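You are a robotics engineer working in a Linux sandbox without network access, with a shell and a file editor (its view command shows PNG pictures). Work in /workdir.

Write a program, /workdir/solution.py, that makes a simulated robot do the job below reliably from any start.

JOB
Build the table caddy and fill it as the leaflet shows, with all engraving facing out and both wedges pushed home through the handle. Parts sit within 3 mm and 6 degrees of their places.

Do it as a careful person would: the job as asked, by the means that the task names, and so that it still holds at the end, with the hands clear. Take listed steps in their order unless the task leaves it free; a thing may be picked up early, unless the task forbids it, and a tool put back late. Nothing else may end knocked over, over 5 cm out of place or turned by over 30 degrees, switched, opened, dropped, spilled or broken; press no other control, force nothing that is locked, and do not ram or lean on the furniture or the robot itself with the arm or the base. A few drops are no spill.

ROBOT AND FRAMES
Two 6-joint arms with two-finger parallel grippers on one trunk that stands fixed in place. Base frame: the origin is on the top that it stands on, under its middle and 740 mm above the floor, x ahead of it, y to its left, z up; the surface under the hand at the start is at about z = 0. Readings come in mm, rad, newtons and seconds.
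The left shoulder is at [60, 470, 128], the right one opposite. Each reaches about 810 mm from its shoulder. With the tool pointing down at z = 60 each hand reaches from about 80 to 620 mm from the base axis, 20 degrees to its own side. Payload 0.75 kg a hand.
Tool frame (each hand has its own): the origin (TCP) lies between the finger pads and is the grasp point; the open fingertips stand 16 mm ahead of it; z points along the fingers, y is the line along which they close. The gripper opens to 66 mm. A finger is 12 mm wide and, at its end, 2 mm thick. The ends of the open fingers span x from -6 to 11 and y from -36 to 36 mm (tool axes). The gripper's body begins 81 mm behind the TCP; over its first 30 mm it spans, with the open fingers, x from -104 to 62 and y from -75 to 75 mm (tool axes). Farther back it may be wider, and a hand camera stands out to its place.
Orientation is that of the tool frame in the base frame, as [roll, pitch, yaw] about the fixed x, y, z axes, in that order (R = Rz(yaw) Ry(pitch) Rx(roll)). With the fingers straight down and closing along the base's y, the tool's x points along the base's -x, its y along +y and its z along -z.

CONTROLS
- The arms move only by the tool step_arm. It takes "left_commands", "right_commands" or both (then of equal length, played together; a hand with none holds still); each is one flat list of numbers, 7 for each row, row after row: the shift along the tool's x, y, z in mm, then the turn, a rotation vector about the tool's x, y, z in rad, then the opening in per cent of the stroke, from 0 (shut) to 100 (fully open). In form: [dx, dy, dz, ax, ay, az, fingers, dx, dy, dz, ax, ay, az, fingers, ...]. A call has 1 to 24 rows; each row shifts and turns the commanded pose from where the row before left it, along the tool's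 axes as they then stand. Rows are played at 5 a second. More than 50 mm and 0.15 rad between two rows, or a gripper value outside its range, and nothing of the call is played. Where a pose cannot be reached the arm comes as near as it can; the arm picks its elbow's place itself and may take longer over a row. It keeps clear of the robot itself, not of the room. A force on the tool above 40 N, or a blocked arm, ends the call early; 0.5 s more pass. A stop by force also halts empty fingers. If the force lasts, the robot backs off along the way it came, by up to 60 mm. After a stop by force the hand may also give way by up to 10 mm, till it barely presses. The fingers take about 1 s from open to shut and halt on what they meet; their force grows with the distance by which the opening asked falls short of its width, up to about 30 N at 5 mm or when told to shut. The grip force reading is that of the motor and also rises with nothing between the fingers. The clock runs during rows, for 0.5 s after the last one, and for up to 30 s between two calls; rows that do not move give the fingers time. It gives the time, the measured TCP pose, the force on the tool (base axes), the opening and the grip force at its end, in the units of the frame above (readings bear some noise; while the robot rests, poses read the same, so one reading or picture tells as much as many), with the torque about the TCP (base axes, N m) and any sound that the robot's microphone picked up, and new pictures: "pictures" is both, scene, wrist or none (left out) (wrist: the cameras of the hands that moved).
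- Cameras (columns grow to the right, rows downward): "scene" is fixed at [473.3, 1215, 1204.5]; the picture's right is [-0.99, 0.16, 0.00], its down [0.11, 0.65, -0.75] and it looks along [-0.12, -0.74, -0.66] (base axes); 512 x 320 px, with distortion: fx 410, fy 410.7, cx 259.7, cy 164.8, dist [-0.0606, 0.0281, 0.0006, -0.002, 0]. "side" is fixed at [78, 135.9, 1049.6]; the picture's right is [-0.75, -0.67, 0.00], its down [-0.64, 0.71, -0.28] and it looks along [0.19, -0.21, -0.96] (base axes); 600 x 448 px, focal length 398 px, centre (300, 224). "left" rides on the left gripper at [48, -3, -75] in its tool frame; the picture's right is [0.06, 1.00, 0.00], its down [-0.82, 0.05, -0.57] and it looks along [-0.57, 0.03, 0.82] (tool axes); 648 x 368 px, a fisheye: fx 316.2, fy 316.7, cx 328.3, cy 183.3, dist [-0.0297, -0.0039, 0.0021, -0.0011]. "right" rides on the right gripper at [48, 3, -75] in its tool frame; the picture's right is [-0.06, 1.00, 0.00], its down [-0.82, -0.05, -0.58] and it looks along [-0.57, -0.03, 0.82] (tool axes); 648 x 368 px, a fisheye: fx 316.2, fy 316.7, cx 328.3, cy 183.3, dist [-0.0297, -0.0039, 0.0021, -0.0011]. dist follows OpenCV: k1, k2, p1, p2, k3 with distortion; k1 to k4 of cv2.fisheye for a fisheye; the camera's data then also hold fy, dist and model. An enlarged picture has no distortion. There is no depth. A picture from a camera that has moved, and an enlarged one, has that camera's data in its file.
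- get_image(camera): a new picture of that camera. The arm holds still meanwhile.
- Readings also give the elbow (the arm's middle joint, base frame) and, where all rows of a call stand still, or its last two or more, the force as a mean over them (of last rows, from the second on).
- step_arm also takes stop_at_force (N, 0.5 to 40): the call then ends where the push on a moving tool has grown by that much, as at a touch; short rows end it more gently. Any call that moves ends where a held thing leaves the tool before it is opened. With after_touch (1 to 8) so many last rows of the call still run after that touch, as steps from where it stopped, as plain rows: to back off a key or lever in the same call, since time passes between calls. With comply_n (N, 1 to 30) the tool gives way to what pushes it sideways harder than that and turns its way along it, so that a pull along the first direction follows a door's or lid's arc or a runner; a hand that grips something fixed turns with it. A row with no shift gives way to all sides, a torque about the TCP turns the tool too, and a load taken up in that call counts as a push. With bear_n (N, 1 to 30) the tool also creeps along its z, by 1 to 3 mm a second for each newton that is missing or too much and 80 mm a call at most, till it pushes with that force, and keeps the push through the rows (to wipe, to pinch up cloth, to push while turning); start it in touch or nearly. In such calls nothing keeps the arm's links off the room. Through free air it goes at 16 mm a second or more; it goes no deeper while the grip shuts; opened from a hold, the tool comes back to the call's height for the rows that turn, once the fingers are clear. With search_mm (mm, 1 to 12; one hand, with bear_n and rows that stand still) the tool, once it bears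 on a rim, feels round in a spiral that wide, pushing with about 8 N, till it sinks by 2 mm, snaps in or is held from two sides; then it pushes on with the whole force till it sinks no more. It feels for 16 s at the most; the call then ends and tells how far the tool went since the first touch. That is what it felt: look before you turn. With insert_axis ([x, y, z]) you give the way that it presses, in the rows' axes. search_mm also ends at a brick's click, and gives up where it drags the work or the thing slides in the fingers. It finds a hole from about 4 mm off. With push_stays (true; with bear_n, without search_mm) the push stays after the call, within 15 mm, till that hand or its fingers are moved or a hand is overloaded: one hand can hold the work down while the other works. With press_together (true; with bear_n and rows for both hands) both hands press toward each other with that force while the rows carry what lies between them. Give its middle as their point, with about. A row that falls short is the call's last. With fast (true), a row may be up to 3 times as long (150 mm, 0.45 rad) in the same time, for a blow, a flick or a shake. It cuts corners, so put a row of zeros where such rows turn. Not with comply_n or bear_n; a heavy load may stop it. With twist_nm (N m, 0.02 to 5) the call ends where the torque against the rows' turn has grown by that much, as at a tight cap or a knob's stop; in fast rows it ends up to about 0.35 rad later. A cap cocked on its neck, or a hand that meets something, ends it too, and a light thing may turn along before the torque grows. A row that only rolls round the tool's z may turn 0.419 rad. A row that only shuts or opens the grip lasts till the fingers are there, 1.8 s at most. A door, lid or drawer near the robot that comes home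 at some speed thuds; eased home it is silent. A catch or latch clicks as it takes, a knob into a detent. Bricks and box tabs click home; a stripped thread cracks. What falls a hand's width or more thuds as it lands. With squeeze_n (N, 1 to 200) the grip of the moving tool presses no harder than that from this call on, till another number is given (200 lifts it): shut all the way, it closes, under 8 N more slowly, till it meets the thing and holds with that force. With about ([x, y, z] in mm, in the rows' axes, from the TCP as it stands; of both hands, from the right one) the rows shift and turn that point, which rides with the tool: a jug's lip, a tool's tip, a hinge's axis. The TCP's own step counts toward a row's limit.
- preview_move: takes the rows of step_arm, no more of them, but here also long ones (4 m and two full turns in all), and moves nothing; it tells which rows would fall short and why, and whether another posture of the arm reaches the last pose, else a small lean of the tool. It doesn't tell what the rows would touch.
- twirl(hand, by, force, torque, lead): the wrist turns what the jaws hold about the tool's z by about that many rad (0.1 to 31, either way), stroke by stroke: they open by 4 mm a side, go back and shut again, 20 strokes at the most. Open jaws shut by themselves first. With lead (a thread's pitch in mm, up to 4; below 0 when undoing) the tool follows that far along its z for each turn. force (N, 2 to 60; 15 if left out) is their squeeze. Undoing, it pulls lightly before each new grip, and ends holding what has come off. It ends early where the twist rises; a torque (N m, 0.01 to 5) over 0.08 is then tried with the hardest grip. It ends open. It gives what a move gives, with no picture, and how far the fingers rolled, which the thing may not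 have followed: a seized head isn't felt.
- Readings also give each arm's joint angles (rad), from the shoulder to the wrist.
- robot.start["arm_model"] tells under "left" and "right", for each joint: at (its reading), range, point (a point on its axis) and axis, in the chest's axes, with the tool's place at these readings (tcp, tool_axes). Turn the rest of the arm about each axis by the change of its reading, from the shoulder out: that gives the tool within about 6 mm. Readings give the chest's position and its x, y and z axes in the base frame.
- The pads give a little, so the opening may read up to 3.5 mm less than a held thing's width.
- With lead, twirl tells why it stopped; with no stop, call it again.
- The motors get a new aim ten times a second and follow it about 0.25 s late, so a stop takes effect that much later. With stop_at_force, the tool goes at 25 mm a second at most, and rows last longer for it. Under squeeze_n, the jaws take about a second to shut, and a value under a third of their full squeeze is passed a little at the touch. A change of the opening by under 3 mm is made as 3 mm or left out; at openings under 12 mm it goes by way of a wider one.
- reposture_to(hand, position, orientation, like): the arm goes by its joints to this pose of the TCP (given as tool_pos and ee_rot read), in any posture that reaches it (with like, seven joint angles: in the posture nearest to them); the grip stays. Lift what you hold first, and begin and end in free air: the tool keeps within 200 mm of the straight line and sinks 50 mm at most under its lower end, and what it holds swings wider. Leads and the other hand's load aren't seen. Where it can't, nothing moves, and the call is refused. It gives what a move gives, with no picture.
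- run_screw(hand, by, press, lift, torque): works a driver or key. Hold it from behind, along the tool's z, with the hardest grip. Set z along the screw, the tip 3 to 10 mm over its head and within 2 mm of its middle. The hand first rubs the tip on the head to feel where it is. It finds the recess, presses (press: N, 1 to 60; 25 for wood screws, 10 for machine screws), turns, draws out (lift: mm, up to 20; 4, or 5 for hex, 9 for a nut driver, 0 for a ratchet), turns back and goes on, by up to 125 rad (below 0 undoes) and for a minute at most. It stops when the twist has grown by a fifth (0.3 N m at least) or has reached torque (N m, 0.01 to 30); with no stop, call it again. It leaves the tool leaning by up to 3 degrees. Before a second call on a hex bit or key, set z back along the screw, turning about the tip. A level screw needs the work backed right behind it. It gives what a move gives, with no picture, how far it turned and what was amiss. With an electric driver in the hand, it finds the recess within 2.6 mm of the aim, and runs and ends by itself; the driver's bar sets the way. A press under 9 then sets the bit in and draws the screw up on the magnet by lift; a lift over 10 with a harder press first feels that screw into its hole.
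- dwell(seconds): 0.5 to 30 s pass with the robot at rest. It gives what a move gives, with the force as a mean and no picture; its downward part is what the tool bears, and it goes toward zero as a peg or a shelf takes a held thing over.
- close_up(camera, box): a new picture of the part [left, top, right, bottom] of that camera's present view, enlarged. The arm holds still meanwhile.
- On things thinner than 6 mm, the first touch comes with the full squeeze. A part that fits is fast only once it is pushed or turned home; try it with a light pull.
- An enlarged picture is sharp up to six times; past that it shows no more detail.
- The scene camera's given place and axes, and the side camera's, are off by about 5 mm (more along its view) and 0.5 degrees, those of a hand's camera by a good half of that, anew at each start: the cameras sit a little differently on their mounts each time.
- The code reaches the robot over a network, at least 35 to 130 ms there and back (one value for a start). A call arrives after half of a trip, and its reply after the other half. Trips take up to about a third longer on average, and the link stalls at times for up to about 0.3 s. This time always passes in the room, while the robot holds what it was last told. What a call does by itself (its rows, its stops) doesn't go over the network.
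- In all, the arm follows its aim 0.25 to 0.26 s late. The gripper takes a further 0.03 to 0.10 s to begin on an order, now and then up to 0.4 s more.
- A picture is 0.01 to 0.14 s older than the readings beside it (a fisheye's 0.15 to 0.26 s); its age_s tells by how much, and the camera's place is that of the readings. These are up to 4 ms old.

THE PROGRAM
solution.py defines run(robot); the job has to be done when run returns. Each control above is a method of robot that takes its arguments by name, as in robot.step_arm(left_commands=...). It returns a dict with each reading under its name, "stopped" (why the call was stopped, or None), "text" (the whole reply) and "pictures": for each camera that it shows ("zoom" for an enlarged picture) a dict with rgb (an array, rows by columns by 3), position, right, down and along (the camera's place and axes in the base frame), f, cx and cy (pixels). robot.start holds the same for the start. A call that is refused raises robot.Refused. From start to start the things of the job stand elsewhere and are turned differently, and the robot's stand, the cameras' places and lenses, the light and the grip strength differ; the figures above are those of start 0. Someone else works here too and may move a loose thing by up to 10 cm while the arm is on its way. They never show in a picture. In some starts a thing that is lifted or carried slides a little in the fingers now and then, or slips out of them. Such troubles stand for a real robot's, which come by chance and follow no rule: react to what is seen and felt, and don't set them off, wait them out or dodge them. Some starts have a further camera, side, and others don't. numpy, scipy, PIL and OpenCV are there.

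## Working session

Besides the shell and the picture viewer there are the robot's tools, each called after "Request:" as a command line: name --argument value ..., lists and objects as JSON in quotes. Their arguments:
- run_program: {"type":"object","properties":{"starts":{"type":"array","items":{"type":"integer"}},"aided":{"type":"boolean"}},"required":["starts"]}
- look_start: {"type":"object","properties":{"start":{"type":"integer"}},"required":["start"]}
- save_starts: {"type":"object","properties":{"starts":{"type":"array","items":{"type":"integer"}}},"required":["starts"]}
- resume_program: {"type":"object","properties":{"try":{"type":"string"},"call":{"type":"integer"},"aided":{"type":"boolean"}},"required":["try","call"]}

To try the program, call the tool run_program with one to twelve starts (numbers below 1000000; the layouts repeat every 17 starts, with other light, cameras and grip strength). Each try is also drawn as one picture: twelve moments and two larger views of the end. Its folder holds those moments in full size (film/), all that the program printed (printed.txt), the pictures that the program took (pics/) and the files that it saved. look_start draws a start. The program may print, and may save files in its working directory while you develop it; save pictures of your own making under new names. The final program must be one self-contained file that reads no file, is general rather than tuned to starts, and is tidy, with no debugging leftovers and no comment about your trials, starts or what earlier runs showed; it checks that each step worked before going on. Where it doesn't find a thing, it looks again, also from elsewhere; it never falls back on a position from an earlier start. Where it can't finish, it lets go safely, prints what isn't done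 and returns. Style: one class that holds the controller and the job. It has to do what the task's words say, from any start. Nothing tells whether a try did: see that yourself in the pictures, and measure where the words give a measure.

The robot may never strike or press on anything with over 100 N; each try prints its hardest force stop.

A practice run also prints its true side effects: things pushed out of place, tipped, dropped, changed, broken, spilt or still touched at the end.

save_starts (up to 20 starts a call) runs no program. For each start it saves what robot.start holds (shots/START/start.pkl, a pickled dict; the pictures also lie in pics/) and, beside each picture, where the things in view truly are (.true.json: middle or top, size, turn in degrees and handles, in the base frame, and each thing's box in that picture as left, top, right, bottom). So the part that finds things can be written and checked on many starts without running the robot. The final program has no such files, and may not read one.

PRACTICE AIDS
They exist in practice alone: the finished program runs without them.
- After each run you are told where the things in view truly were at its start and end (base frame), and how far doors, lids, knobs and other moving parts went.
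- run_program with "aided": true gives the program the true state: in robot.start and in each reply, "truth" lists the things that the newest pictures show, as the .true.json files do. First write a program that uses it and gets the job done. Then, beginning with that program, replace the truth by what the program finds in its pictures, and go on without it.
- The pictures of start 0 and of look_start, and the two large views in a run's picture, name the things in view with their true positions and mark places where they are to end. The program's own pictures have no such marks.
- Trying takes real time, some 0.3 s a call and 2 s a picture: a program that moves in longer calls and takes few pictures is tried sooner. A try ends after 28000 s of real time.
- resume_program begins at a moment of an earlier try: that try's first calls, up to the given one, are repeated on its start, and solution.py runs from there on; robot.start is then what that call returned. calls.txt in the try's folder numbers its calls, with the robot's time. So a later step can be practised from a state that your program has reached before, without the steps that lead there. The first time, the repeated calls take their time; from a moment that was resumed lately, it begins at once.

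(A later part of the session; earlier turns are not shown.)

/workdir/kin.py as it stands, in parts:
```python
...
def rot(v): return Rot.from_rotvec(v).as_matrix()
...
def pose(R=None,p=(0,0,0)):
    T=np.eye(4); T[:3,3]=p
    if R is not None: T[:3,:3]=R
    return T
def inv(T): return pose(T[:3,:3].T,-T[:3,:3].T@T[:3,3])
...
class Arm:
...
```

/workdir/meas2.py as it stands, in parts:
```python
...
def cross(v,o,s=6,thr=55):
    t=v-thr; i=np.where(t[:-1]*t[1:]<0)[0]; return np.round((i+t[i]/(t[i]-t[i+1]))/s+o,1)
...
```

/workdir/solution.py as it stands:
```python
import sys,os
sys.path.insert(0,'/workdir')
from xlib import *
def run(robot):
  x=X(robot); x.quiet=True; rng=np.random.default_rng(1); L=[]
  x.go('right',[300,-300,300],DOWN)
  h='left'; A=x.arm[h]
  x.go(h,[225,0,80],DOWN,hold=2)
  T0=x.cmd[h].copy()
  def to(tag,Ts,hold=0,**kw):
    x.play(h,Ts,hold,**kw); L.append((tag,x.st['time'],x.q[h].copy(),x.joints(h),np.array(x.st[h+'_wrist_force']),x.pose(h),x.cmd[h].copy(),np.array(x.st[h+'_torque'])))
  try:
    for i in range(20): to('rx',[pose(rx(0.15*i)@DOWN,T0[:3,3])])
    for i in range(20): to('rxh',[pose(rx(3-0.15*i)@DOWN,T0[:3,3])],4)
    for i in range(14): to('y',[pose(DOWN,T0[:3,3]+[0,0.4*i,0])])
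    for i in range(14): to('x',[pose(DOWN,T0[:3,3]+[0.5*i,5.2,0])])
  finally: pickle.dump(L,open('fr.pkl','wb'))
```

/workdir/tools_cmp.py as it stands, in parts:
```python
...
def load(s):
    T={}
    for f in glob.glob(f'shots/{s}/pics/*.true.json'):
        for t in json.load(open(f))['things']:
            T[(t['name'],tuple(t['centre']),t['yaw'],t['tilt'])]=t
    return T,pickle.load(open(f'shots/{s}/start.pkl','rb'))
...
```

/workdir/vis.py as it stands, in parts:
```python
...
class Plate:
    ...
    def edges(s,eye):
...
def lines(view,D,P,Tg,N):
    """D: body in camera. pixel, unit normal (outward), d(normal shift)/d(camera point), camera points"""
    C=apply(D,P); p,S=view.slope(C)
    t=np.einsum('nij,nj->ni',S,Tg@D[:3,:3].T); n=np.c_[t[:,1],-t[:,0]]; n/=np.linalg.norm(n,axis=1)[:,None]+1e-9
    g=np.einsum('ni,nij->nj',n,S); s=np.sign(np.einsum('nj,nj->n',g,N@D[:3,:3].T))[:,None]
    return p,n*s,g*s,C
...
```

View /workdir/v/a.png

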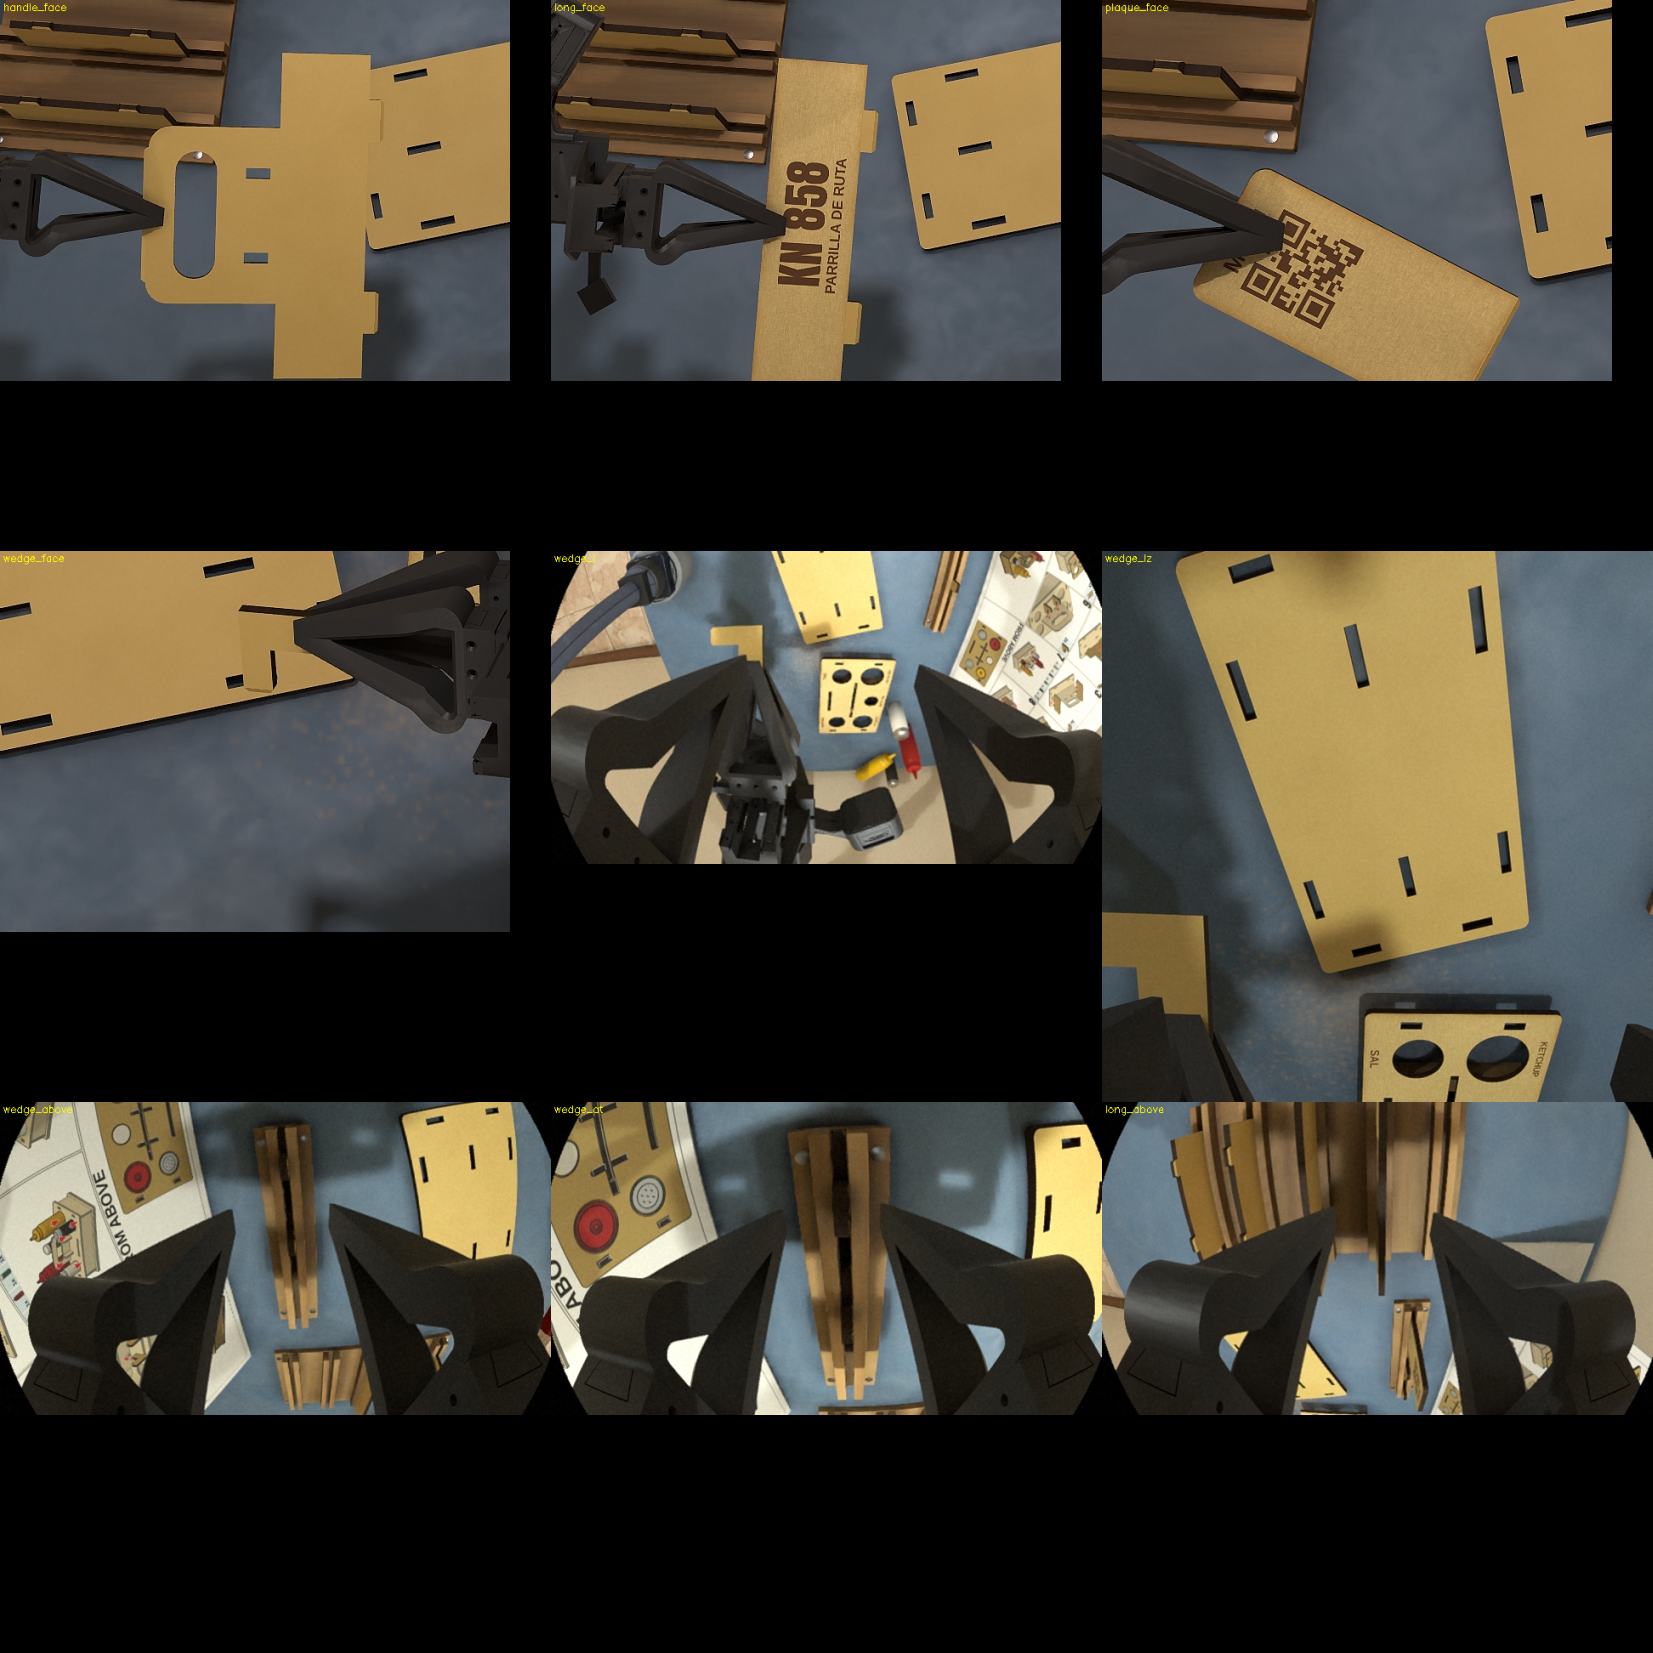

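```bash
cd /workdir && cat > t.py <<'EOF'
import pickle,numpy as np,sys
from kin import *
np.set_printoptions(precision=2,suppress=True,linewidth=170)
for s in (4,9):
  st=pickle.load(open(f'shots/{s}/start.pkl','rb'))
  print(st['chest position'],st['chest axes'])
  for h in ('left','right'):
    A=Arm(st,h); q=np.zeros(6); T=np.eye(4)
    for a,p,d in zip(A.ax,A.pt,q-A.q0):
        if s==4: print(h,T[:3,:3]@a,T[:3,:3]@p+T[:3,3])
        R=rot(a*d); T=T@pose(R,p-R@p)
    print((T@A.T0)[:3].ravel())
print(A.range); print({k:v for k,v in st['pictures']['left'].items() if k!='rgb'})
print(st['text'][-900:])
L=pickle.load(open('runs/009_start4/log.pkl','rb'))
for p in L[:2]+L[9:12]:
    s=p['state']; T=pose(Rot.from_euler('xyz',s['left_ee_rot']).as_matrix(),s['left_tool_pos'])
    C=pose(np.array([p['right'],p['down'],p['along']]).T,p['position']); print(np.round((inv(T)@C)[:3].ravel(),4).tolist())
print({k:v for k,v in L[1].items() if k not in('rgb','state','cmd','truth','qcmd')})
EOF
python3 t.py
```

```text
[-0.0, 0.1, 128.0] [[1.0, 0.0004, 0.0], [-0.0004, 1.0, 0.0], [0.0, 0.0, 1.0]]
left [ 0.  0. -1.] [ 59.81 470.12  80.  ]
left [-0.  1.  0.] [ 59.81 470.12 128.  ]
left [-0.  1.  0.] [119.34 470.1  428.07]
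left [ 0.  0. -1.] [119.34 470.17 628.11]
left [-0.  1.  0.] [119.45 470.14 728.12]
left [ 0.  0. -1.] [119.45 470.15 832.85]
[  1.     0.    -0.   119.37  -0.     1.     0.   470.14   0.    -0.     1.   927.77]
right [0. 0. 1.] [  60.19 -469.88   80.  ]
right [-0.  1.  0.] [  60.19 -469.88  128.  ]
right [-0.  1. -0.] [ 119.77 -469.82  428.01]
right [ 0. -0.  1.] [ 119.75 -469.87  628.06]
right [-0.  1.  0.] [ 119.72 -469.82  728.03]
right [-0. -0.  1.] [ 119.74 -469.86  832.85]
[   1.     -0.     -0.    119.65    0.      1.     -0.   -469.86    0.      0.      1.    927.77]
[-0.1, 0.1, 128.0] [[1.0, 0.0, 0.0], [0.0, 1.0, 0.0], [0.0, 0.0, 1.0]]
[  1.     0.    -0.   119.28  -0.     1.     0.   470.08   0.    -0.     1.   927.77]
[   1.     -0.     -0.    119.4     0.      1.     -0.   -469.92    0.      0.      1.    927.7 ]
[[-3.05  3.05]
 [-1.82  1.22]
 [ 0.03  3.11]
 [-3.05  3.05]
 [-1.83  2.2 ]
 [-3.05  3.05]]
{'position': array([240.1,  12.9, 283.2]), 'right': array([-0.05,  1.  ,  0.02]), 'down': array([0.82, 0.03, 0.57]), 'along': array([ 0.57,  0.05, -0.82]), 'f': 316.2, 'cx': 328.3, 'cy': 183.3, 'fy': 316.7, 'dist': array([-0.03, -0.  ,  0.  , -0.  ]), 'model': 'fisheye', 'age_s': 0.199}
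time: 0.0
left_tool_pos: [286.9, 16.2, 207.9]
left_ee_rot: [3.121, -0.01, 3.133]
left_wrist_force: [-0.4, -0.1, -0.8]
left_torque: [0.0, -0.04, 0.03]
left_opening: 66.0
left_gripper_force: 0.0
left_joint angles: [1.107, 0.604, 0.0, 0.744, 0.0, 1.817, 1.098]
left_elbow: [158.1, 273.9, 340.9]
right_tool_pos: [325.4, -262.2, 275.1]
right_ee_rot: [-3.129, -0.016, -3.138]
right_wrist_force: [0.6, 0.7, -0.2]
right_torque: [0.03, 0.0, 0.02]
right_opening: 66.0
right_gripper_force: 0.0
right_joint angles: [0.663, -0.051, 0.0, 1.473, 0.0, 1.74, 0.66]
right_elbow: [94.7, -443.0, 431.1]
chest position: [-0.1, 0.1, 128.0]
chest axes: [[1.0, 0.0, 0.0], [0.0, 1.0, 0.0], [0.0, 0.0, 1.0]]
[0.0606, -0.8169, -0.5735, 46.9517, 0.9982, 0.0484, 0.0364, -3.0968, -0.002, -0.5746, 0.8184, -74.927]
[0.0606, -0.8169, -0.5734, 46.9517, 0.9982, 0.0484, 0.0364, -3.0968, -0.002, -0.5746, 0.8185, -74.927]
[0.0603, -0.8174, -0.5729, 47.1009, 0.9981, 0.05, 0.0338, -1.8915, 0.001, -0.5739, 0.8189, -74.9561]
[0.0605, -0.8175, -0.5726, 47.6094, 0.9981, 0.0502, 0.0339, -1.992, 0.001, -0.5736, 0.8192, -74.8234]
[0.0618, -0.817, -0.5735, 47.6547, 0.9981, 0.0501, 0.036, -2.3546, -0.0007, -0.5747, 0.8185, -74.833]
{'position': array([252. , 518. , 272.9]), 'right': array([-0.06,  1.  , -0.02]), 'down': array([0.81, 0.06, 0.58]), 'along': array([ 0.58,  0.02, -0.81]), 'f': 483.2, 'cx': 331.8, 'cy': 330.9, 'age_s': 0.221, 'tag': 'zleft100', 'cam': 'left', 'box': [150, 60, 500, 300]}
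```

```bash
cd /workdir
mkdir -p src && cat > src/a_geometry.py <<'EOF'
"""Builds the table caddy and fills it.

The hand cameras fit outline models of the parts to their pictures. One Kalman filter holds the
poses of all things together with the calibration of both arms, so that every picture also tells
where the fingers truly are. Lengths are in mm, poses are 4 x 4 matrices, and a twist is a shift
followed by a rotation vector.
"""
import itertools
from types import SimpleNamespace as Record

import cv2
import numpy as np
from scipy.spatial import ConvexHull
from scipy.spatial.transform import Rotation

DEG = np.pi / 180


# ---------------------------------------------------------------- poses

def rot(vector):
    return cv2.Rodrigues(np.array(vector, float))[0]


def rotvec(R):
    axis = np.array([R[2, 1] - R[1, 2], R[0, 2] - R[2, 0], R[1, 0] - R[0, 1]]) / 2
    sine, cosine = np.linalg.norm(axis), (np.trace(R) - 1) / 2
    if cosine < -0.99:
        return Rotation.from_matrix(R).as_rotvec()
    return axis * np.arctan2(sine, cosine) / max(sine, 1e-12)


def pose(R=None, p=(0, 0, 0)):
    T = np.eye(4)
    T[:3, 3] = p
    if R is not None:
        T[:3, :3] = R
    return T


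def shift(x=0.0, y=0.0, z=0.0):
    return pose(None, (x, y, z))


def turn(axis, degrees):
    return pose(rot(np.eye(3)["xyz".index(axis)] * degrees * DEG))


def inv(T):
    return pose(T[:3, :3].T, -T[:3, :3].T @ T[:3, 3])


def apply(T, points):
    return np.asarray(points, float) @ T[:3, :3].T + T[:3, 3]


def screw(twist):
    return pose(rot(twist[3:]), rot(twist[3:] / 2) @ twist[:3])


def gap(A, B):
    """The step from pose A to pose B, in A's axes."""
    D = inv(A) @ B
    return np.r_[D[:3, 3], rotvec(D[:3, :3])]


def span(A, B):
    """How far apart two poses are, counting a turn by the way it moves a hand's length."""
    step = gap(A, B)
    return np.linalg.norm(step[:3]) + 150 * np.linalg.norm(step[3:])


def blend(A, B, share):
    step = gap(A, B) * share
    return A @ pose(rot(step[3:]), step[:3])


def adjoint(T):
    R, (x, y, z) = T[:3, :3], T[:3, 3]
    A = np.zeros((6, 6))
    A[:3, :3] = A[3:, 3:] = R
    A[:3, 3:] = np.array([[0, -z, y], [z, 0, -x], [-y, x, 0]]) @ R
    return A


def unit(v):
    return v / (np.linalg.norm(v, axis=-1, keepdims=True) + 1e-12)


def heading(v):
    return np.arctan2(v[1], v[0]) / DEG


DOWN = turn("y", 180)
UPRIGHT = turn("x", 90)


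# ---------------------------------------------------------------- convex solids

def corners(x0, x1, y0, y1, z0, z1):
    return list(itertools.product((x0, x1), (y0, y1), (z0, z1)))


def solid(points, step=8.0):
    """A convex solid: ten bounding planes, and points along its edges."""
    points = np.unique(np.array(points, float), axis=0)
    planes = np.unique(np.round(ConvexHull(points).equations, 6) + 0.0, axis=0)
    on = np.abs(points @ planes[:, :3].T + planes[:, 3]) < 1e-2
    rim = [np.linspace(points[i], points[j], int(np.linalg.norm(points[i] - points[j]) / step) + 2)
           for i, j in itertools.combinations(range(len(points)), 2) if (on[i] & on[j]).sum() >= 2]
    return Record(planes=np.resize(planes, (10, 4)), points=np.unique(np.vstack(rim), axis=0))


def block(*limits, step=8.0):
    return solid(corners(*limits), step)


def column(radius, z0, z1, top=None):
    angles = np.arange(8) * 45 * DEG
    return solid([(1.04 * r * np.cos(a), 1.04 * r * np.sin(a), z)
                  for r, z in ((radius, z0), (top or radius, z1)) for a in angles])


def placed(T, solids):
    """The planes of solids that stand at T, as an array of solids by planes by 4."""
    return np.array([s.planes for s in solids]) @ inv(T)


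def distances(planes, points):
    """How far each point lies outside the nearest solid."""
    flat = planes.reshape(-1, 4).astype(np.float32)
    heights = flat[:, :3] @ points.T.astype(np.float32) + flat[:, 3:]
    return heights.reshape(len(planes), 10, -1).max(1).min(0)


def blocked(planes, eye, points, margin):
    """Which points are hidden from the eye by a solid."""
    start = (planes[..., :3] @ eye + planes[..., 3] - margin)[..., None]
    end = planes[..., :3] @ points.T + planes[..., 3:] - margin
    near = ~((start > 0) & (end > 0)).any(1).all(1)
    start, end = start[near], end[near]
    where = start / np.where(np.abs(start - end) < 1e-9, 1e-9, start - end)
    enter = np.where(start > end, where, 0).max(1)
    leave = np.where(start < end, where, 1).min(1)
    return (enter < leave).any(0)


# ---------------------------------------------------------------- the arms

HANDS = ("left", "right")
OTHER = {"left": "right", "right": "left"}
SHOULDER = {"left": np.array([60.0, 470, 128]), "right": np.array([60.0, -470, 128])}
ELBOW, FOREARM, TOOL = np.array([59.55, 0, 300]), 300.0, 199.7
JOINT_LOW = np.array([-2.6, -1.3, 0.42, -2.3, 0.25, -3.0])
JOINT_HIGH = np.array([2.6, 1.18, 2.9, 2.3, 2.15, 3.0])
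STROKE = 66.0
TIP = 16.0

FINGER = solid(corners(-3.5, 8.5, 0, 2, TIP, TIP) + corners(-26, 32, 5, 29, -40, -58), 4.0)
PALM = [block(-22, 27, -75, 75, -96, -72), block(-20, 25, -48, 48, -73, -56),
        block(-108, -55, -27, 27, -137, -86), block(42, 64, -13, 13, -98, -76),
        block(-60, 27, -35, 35, -205, -96, step=20)]
UPPER_ARM = [block(-35, 80, -45, 45, 60, 335, step=40)]
LOWER_ARM = [block(-32, 32, -38, 38, -30, FOREARM + 25, step=25)]


def arm_frames(hand, q):
    """The frames of the six joints and of the tool."""
    frames, T = [], pose(None, SHOULDER[hand])
    links = (0, 0, ELBOW, (0, 0, FOREARM), 0, 0)
    for angle, axis, link in zip(q, (2, 1, 1, 2, 1, 2), links):
        T = T @ pose(rot(np.eye(3)[axis] * angle), link)
        frames.append(T)
    return frames + [T @ shift(z=TOOL)]


def arm_joints(hand, T):
    """The joint angles for a tool pose, with the elbow up and the wrist bent forward."""
    x, y, z = T[:3, 3] - TOOL * T[:3, 2] - SHOULDER[hand]
    upper, crook = np.linalg.norm(ELBOW), np.arctan2(ELBOW[0], ELBOW[2])
    cosine = (x * x + y * y + z * z - upper ** 2 - FOREARM ** 2) / (2 * upper * FOREARM)
    bend = np.arccos(np.clip(cosine, -1, 1))
    waist = np.arctan2(y, x)
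    lean = (np.arctan2(np.hypot(x, y), z) - crook
            - np.arctan2(FOREARM * np.sin(bend), upper + FOREARM * np.cos(bend)))
    M = (rot((0, 0, waist)) @ rot((0, lean + bend + crook, 0))).T @ T[:3, :3]
    return np.array([waist, lean, bend + crook, np.arctan2(M[1, 2], M[0, 2]),
                     np.arccos(np.clip(M[2, 2], -1, 1)), np.arctan2(M[2, 1], -M[2, 0])])


def joint_twists(frames):
    """The tool's twist about the base's origin for a turn of each joint."""
    axes = np.array([T[:3, k] for T, k in zip(frames, (2, 1, 1, 2, 1, 2))])
    return np.vstack([np.cross([T[:3, 3] for T in frames[:6]], axes).T, axes.T])


def joint_loads(frames, twists):
    """The moment of the arm's weight about each joint, in kg m."""
    masses = np.array([apply(frames[1], ELBOW / 2), apply(frames[2], (0, 0, FOREARM / 2)),
                       apply(frames[6], (-10, 0, -110))])
    rise = twists[2] + masses[:, 1:2] * twists[3] - masses[:, 0:1] * twists[4]
    carried = np.array([[1, 1, 0, 0, 0, 0], [1, 1, 1, 0, 0, 0], [1, 1, 1, 1, 1, 1]])
    return -0.8 * (rise * carried).sum(0) / 1000


def finger_frames(tool, opening):
    mirror = np.diag([1.0, -1, 1, 1])
    return [tool @ shift(y=opening / 2), tool @ mirror @ shift(y=opening / 2)]


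EOF
cat > src/b_shapes.py <<'EOF'
# ---------------------------------------------------------------- the things

THICK = 5.7
BASE_TOP = 10.5
WALL = 50.0


def arc(x, y, radius, start, end, count=7):
    angles = np.linspace(start, end, count) * DEG
    return list(zip(x + radius * np.cos(angles), y + radius * np.sin(angles)))


def slot(x, y, width, height):
    return [(x + sx * width / 2, y + sy * height / 2) for sx, sy in ((-1, -1), (1, -1), (1, 1), (-1, 1))]


def hole(x, y, diameter):
    return arc(x, y, diameter / 2, 0, 350, 36)


def tab(x, width, y, length):
    side = np.sign(length) * width / 2
    return [(x + side, y), (x + side, y + length), (x - side, y + length), (x - side, y)]


def mirrored(half):
    return half + [(-x, y) for x, y in half[::-1]]


def plate(outline, holes=(), boxes=None, sharp=(-999, 999)):
    """A flat part in its x-y plane. Its edges are bevelled, and so left out, beyond `sharp` in y."""
    loops = [np.array(outline, float)] + [np.array(h, float)[::-1] for h in holes]
    low, high = loops[0].min(0), loops[0].max(0)
    mask = np.zeros(((high - low + 16) * 2).astype(int)[::-1], np.uint8)
    cv2.fillPoly(mask, [np.round((loop - low + 8) * 32).astype(np.int32) for loop in loops], 1, shift=4)
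    depth = (cv2.distanceTransform(mask, cv2.DIST_L2, 3) - cv2.distanceTransform(1 - mask, cv2.DIST_L2, 3)) / 2
    points, normals = [], []
    for loop in loops:
        for a, b in zip(loop, np.roll(loop, -1, 0)):
            length = np.linalg.norm(b - a)
            count = max(1, int(length / 2.5)) if length > 1.2 else 0
            for p in a + (np.arange(count)[:, None] + 0.5) / max(count, 1) * (b - a):
                if sharp[0] < p[1] < sharp[1]:
                    points.append((*p, 0))
                    normals.append(((b - a)[1] / length, (a - b)[0] / length, 0))
    boxes = boxes or [(low[0], high[0], low[1], high[1])]
    return Record(flat=True, points=np.array(points), normals=np.array(normals), depth=depth, low=low, high=high,
                  middle=np.r_[(low + high) / 2, 0],
                  solids=[block(*b, -THICK / 2, THICK / 2, step=6.0) for b in boxes])


def inside(shape, xy):
    """How deep points lie inside a plate's outline."""
    index = np.clip(np.round((xy - shape.low + 8) * 2).astype(int), 0, np.array(shape.depth.shape[::-1]) - 1)
    return shape.depth[index[..., 1], index[..., 0]]


def plate_cuts(shape, eye, points, margin):
    """Which sight lines meet a plate before their point, and which meet it behind."""
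    rays = points - eye
    before, behind = np.zeros((2, len(points)), bool)
    for z in (-THICK / 2, THICK / 2):
        where = (z - eye[2]) / np.where(np.abs(rays[:, 2]) < 1e-9, 1e-9, rays[:, 2])
        met = (where > 0) & (inside(shape, eye[:2] + where[:, None] * rays[:, :2]) > -margin)
        before |= met & (where < 0.998)
        behind |= met & (where >= 0.998)
    return before, behind


FACE_ON_RIM, FACE_ON_GROUND, RIM_ON_GROUND, CONTOUR = range(4)


def plate_edges(shape, eye):
    """The edges that the eye sees: points, tangents, outward directions and kinds."""
    P, N = shape.points, shape.normals
    tangents = np.cross((0, 0, 1), N)
    up = np.array([0, 0, np.copysign(1, eye[2])])
    face, back = P + up * THICK / 2, P - up * THICK / 2
    rim = ((eye - P) * N).sum(1) > 0
    if abs(eye[2]) < 0.1 * np.linalg.norm(eye - shape.middle):
        probe = P[:, None, :2] + unit(eye - P)[:, None, :2] * np.arange(3, 150, 6)[:, None]
        rim &= (inside(shape, probe) < 0).all(1) & ((unit(eye - P) * N).sum(1) > 0.3)
        outward = np.repeat([up, -up], rim.sum(), 0)
        return (np.vstack([face[rim], back[rim]]), np.vstack([tangents[rim]] * 2), outward,
                np.full(len(outward), RIM_ON_GROUND))
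    share = (face[:, 2] - eye[2]) / (back[:, 2] - eye[2])
    clear = rim & (inside(shape, eye[:2] + share[:, None] * (back - eye)[:, :2]) < -0.8)
    return (np.vstack([face, back[clear]]), np.vstack([tangents, tangents[clear]]), np.vstack([N, N[clear]]),
            np.r_[np.where(clear, FACE_ON_RIM, FACE_ON_GROUND), np.full(clear.sum(), RIM_ON_GROUND)])


BOARD = [p for k, (x, y) in enumerate(((101, 61), (-101, 61), (-101, -61), (101, -61)))
         for p in arc(x, y, 5, 90 * k, 90 * k + 90)]
BASE = plate(BOARD, [slot(x, y, 24.5, 6.15) for x in (-55, 55) for y in (-56, 0, 56)]
             + [slot(x, y, 6.15, 18.5) for x in (-96, 96) for y in (-35, 35)])
DECK = plate(BOARD, [slot(x, y, 6.3, 14.7) for x in (-96, 96) for y in (-35, 35)]
             + [slot(0, 0, 100.4, 6.4), slot(0, -47, 56.5, 6.7), hole(0, 37, 29)]
             + [hole(x, y, d) for x in (-66, 66) for y, d in ((-28, 36.3), (28.5, 44.3))])
HANDLE = plate(mirrored(tab(55, 24, 0, -8) + [(92.6, 0), (92.6, WALL), (50, WALL)] + arc(36, 109, 14, 0, 90)
                        + [(36, 125)]),
               [arc(25, 96, 11, -90, 90, 9) + arc(-25, 96, 11, 90, 270, 9)]
               + [slot(x, 62.5, 6.3, 13.6) for x in (-24, 24)],
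               [(-92.6, 92.6, -8, WALL), (-50, 50, WALL, 125)], (-5.5, 122.5))
LONG_WALL = plate(mirrored(tab(55, 24, 0, -8) + [(92.6, 0), (92.6, WALL)]), sharp=(-5.5, 999))
END_WALL = plate(mirrored(tab(35, 18, 0, -8) + [(58.85, 0), (58.85, WALL)] + tab(35, 14, WALL, 6)),
                 sharp=(-5.5, 53.5))
PLAQUE = plate(mirrored([(27.5, 0)] + arc(22.5, 107, 5, 0, 90)), sharp=(2.5, 999))
WEDGE = plate([(-16, 0), (20, 0), (20, 11.5), (0, 13), (0, 32), (-16, 32)], boxes=[(-16, 0, 0, 32), (0, 20, 0, 13)])


EOF
cat > src/c_pictures.py <<'EOF'
# ---------------------------------------------------------------- pictures

def camera_pose(picture):
    axes = np.array([picture["right"], picture["down"], picture["along"]], float).T
    return pose(Rotation.from_matrix(axes).as_matrix(), picture["position"])


def make_view(picture, hand):
    rgb = cv2.GaussianBlur(picture["rgb"].astype(np.float32), (0, 0), 0.7)
    return Record(hand=hand, rgb=rgb, wood=rgb[..., 0] - 0.6 * rgb[..., 2], light=rgb.mean(2), edges=None,
                  focal=np.array([picture["f"], picture.get("fy", picture["f"])]),
                  centre=np.array([picture["cx"], picture["cy"]]) - 0.5, size=np.array(rgb.shape[1::-1]),
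                  fisheye=picture["dist"] if picture.get("model") == "fisheye" else None)


def project(view, points):
    """Pixels of points given in the camera's frame."""
    x, y, z = points[..., 0], points[..., 1], points[..., 2]
    if view.fisheye is None:
        scale = 1 / np.maximum(z, 1e-3)
    else:
        radius = np.hypot(x, y) + 1e-9
        angle, k = np.arctan2(radius, z), view.fisheye
        square = np.minimum(angle * angle, 2.0)
        scale = angle * (1 + square * (k[0] + square * (k[1] + square * (k[2] + square * k[3])))) / radius
    return np.stack([x * scale, y * scale], -1) * view.focal + view.centre


def in_frame(view, pixels, border=4):
    within = ((pixels > border) & (pixels < view.size - 1 - border)).all(-1)
    if view.fisheye is not None:
        within &= np.linalg.norm(pixels - view.centre, axis=-1) < 315
    return within


def sample(image, pixels):
    grid = pixels.astype(np.float32)
    return cv2.remap(image, grid[..., 0], grid[..., 1], cv2.INTER_LINEAR, borderMode=cv2.BORDER_REPLICATE)


def edge_lines(view, points, tangents, outward):
    """Edge points in the camera's frame: their pixels, outward normals, and shift along these per mm."""
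    pixels = project(view, points)
    slope = np.stack([(project(view, points + step) - pixels) * 100 for step in np.eye(3) / 100], -1)
    along = np.einsum("nij,nj->ni", slope, tangents)
    normals = unit(np.c_[along[:, 1], -along[:, 0]])
    gradients = np.einsum("ni,nij->nj", normals, slope)
    sign = np.where((gradients * outward).sum(1) < 0, -1, 1)[:, None]
    return pixels, normals * sign, gradients * sign


def seek_edges(view, pixels, normals, kinds, reach):
    """How far along its normal each edge lies in the picture, and how clear it is (0 to 1)."""
    steps = np.arange(-reach - 1.5, reach + 1.6, 0.5)
    rgb = sample(view.rgb, pixels[:, None] + steps[:, None] * normals[:, None])
    wood, light = rgb[..., 0] - 0.6 * rgb[..., 2], rgb.mean(2)
    kinds = kinds[:, None]
    change = np.where(kinds == RIM_ON_GROUND, light[:, 2:] - light[:, :-2], wood[:, :-2] - wood[:, 2:])
    if (kinds == CONTOUR).any():
        change = np.where(kinds == CONTOUR, np.linalg.norm(rgb[:, 2:] - rgb[:, :-2], axis=2) * 0.7, change)
    middle, steps = change[:, 1:-1], steps[2:-2]
    contrast = np.minimum(middle / (light[:, 2:-2] + 25), 0.2)
    peak = (middle >= change[:, :-2]) & (middle > change[:, 2:]) & (middle > 3)
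    score = np.where(peak, contrast, 0) * np.exp(-(steps / reach) ** 2)
    rows, best = np.arange(len(pixels)), score.argmax(1)
    a, b, c = (change[rows, best + k] for k in range(3))
    offsets = steps[best] + np.clip(0.25 * (a - c) / np.minimum(a - 2 * b + c, -1e-6), -0.5, 0.5)
    return offsets, np.where(score[rows, best] > 0, np.clip(contrast[rows, best] / 0.08, 0, 1), 0)


def edge_distances(view):
    """For 16 directions, each pixel's distance to an edge where wood ends in that direction."""
    if view.edges is None:
        level = np.log(np.maximum(view.wood, 0) + 25)
        gx, gy = (cv2.Sobel(level, cv2.CV_32F, *d) for d in ((1, 0), (0, 1)))
        found = cv2.Canny((gx * 500).astype(np.int16), (gy * 500).astype(np.int16), 120, 240, L2gradient=True) > 0
        sector = np.arctan2(-gy[found], -gx[found]) * 8 / np.pi
        view.edges = np.empty((16, *found.shape), np.float32)
        for k in range(16):
            free = np.ones(found.shape, np.uint8)
            free[found] = np.abs((sector - k + 8) % 16 - 8) > 0.9
            view.edges[k] = cv2.distanceTransform(free, cv2.DIST_L2, 3)
    return view.edges


def lookup(image, view, pixels):
    """The image's value at each pixel, and nothing outside it."""
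    index = np.clip(pixels + 0.5, 0, view.size - 1).astype(int)
    return image[index[..., 1], index[..., 0]] * ((pixels >= 0) & (pixels < view.size)).all(-1)


EOF
```

```text
(no output)
```

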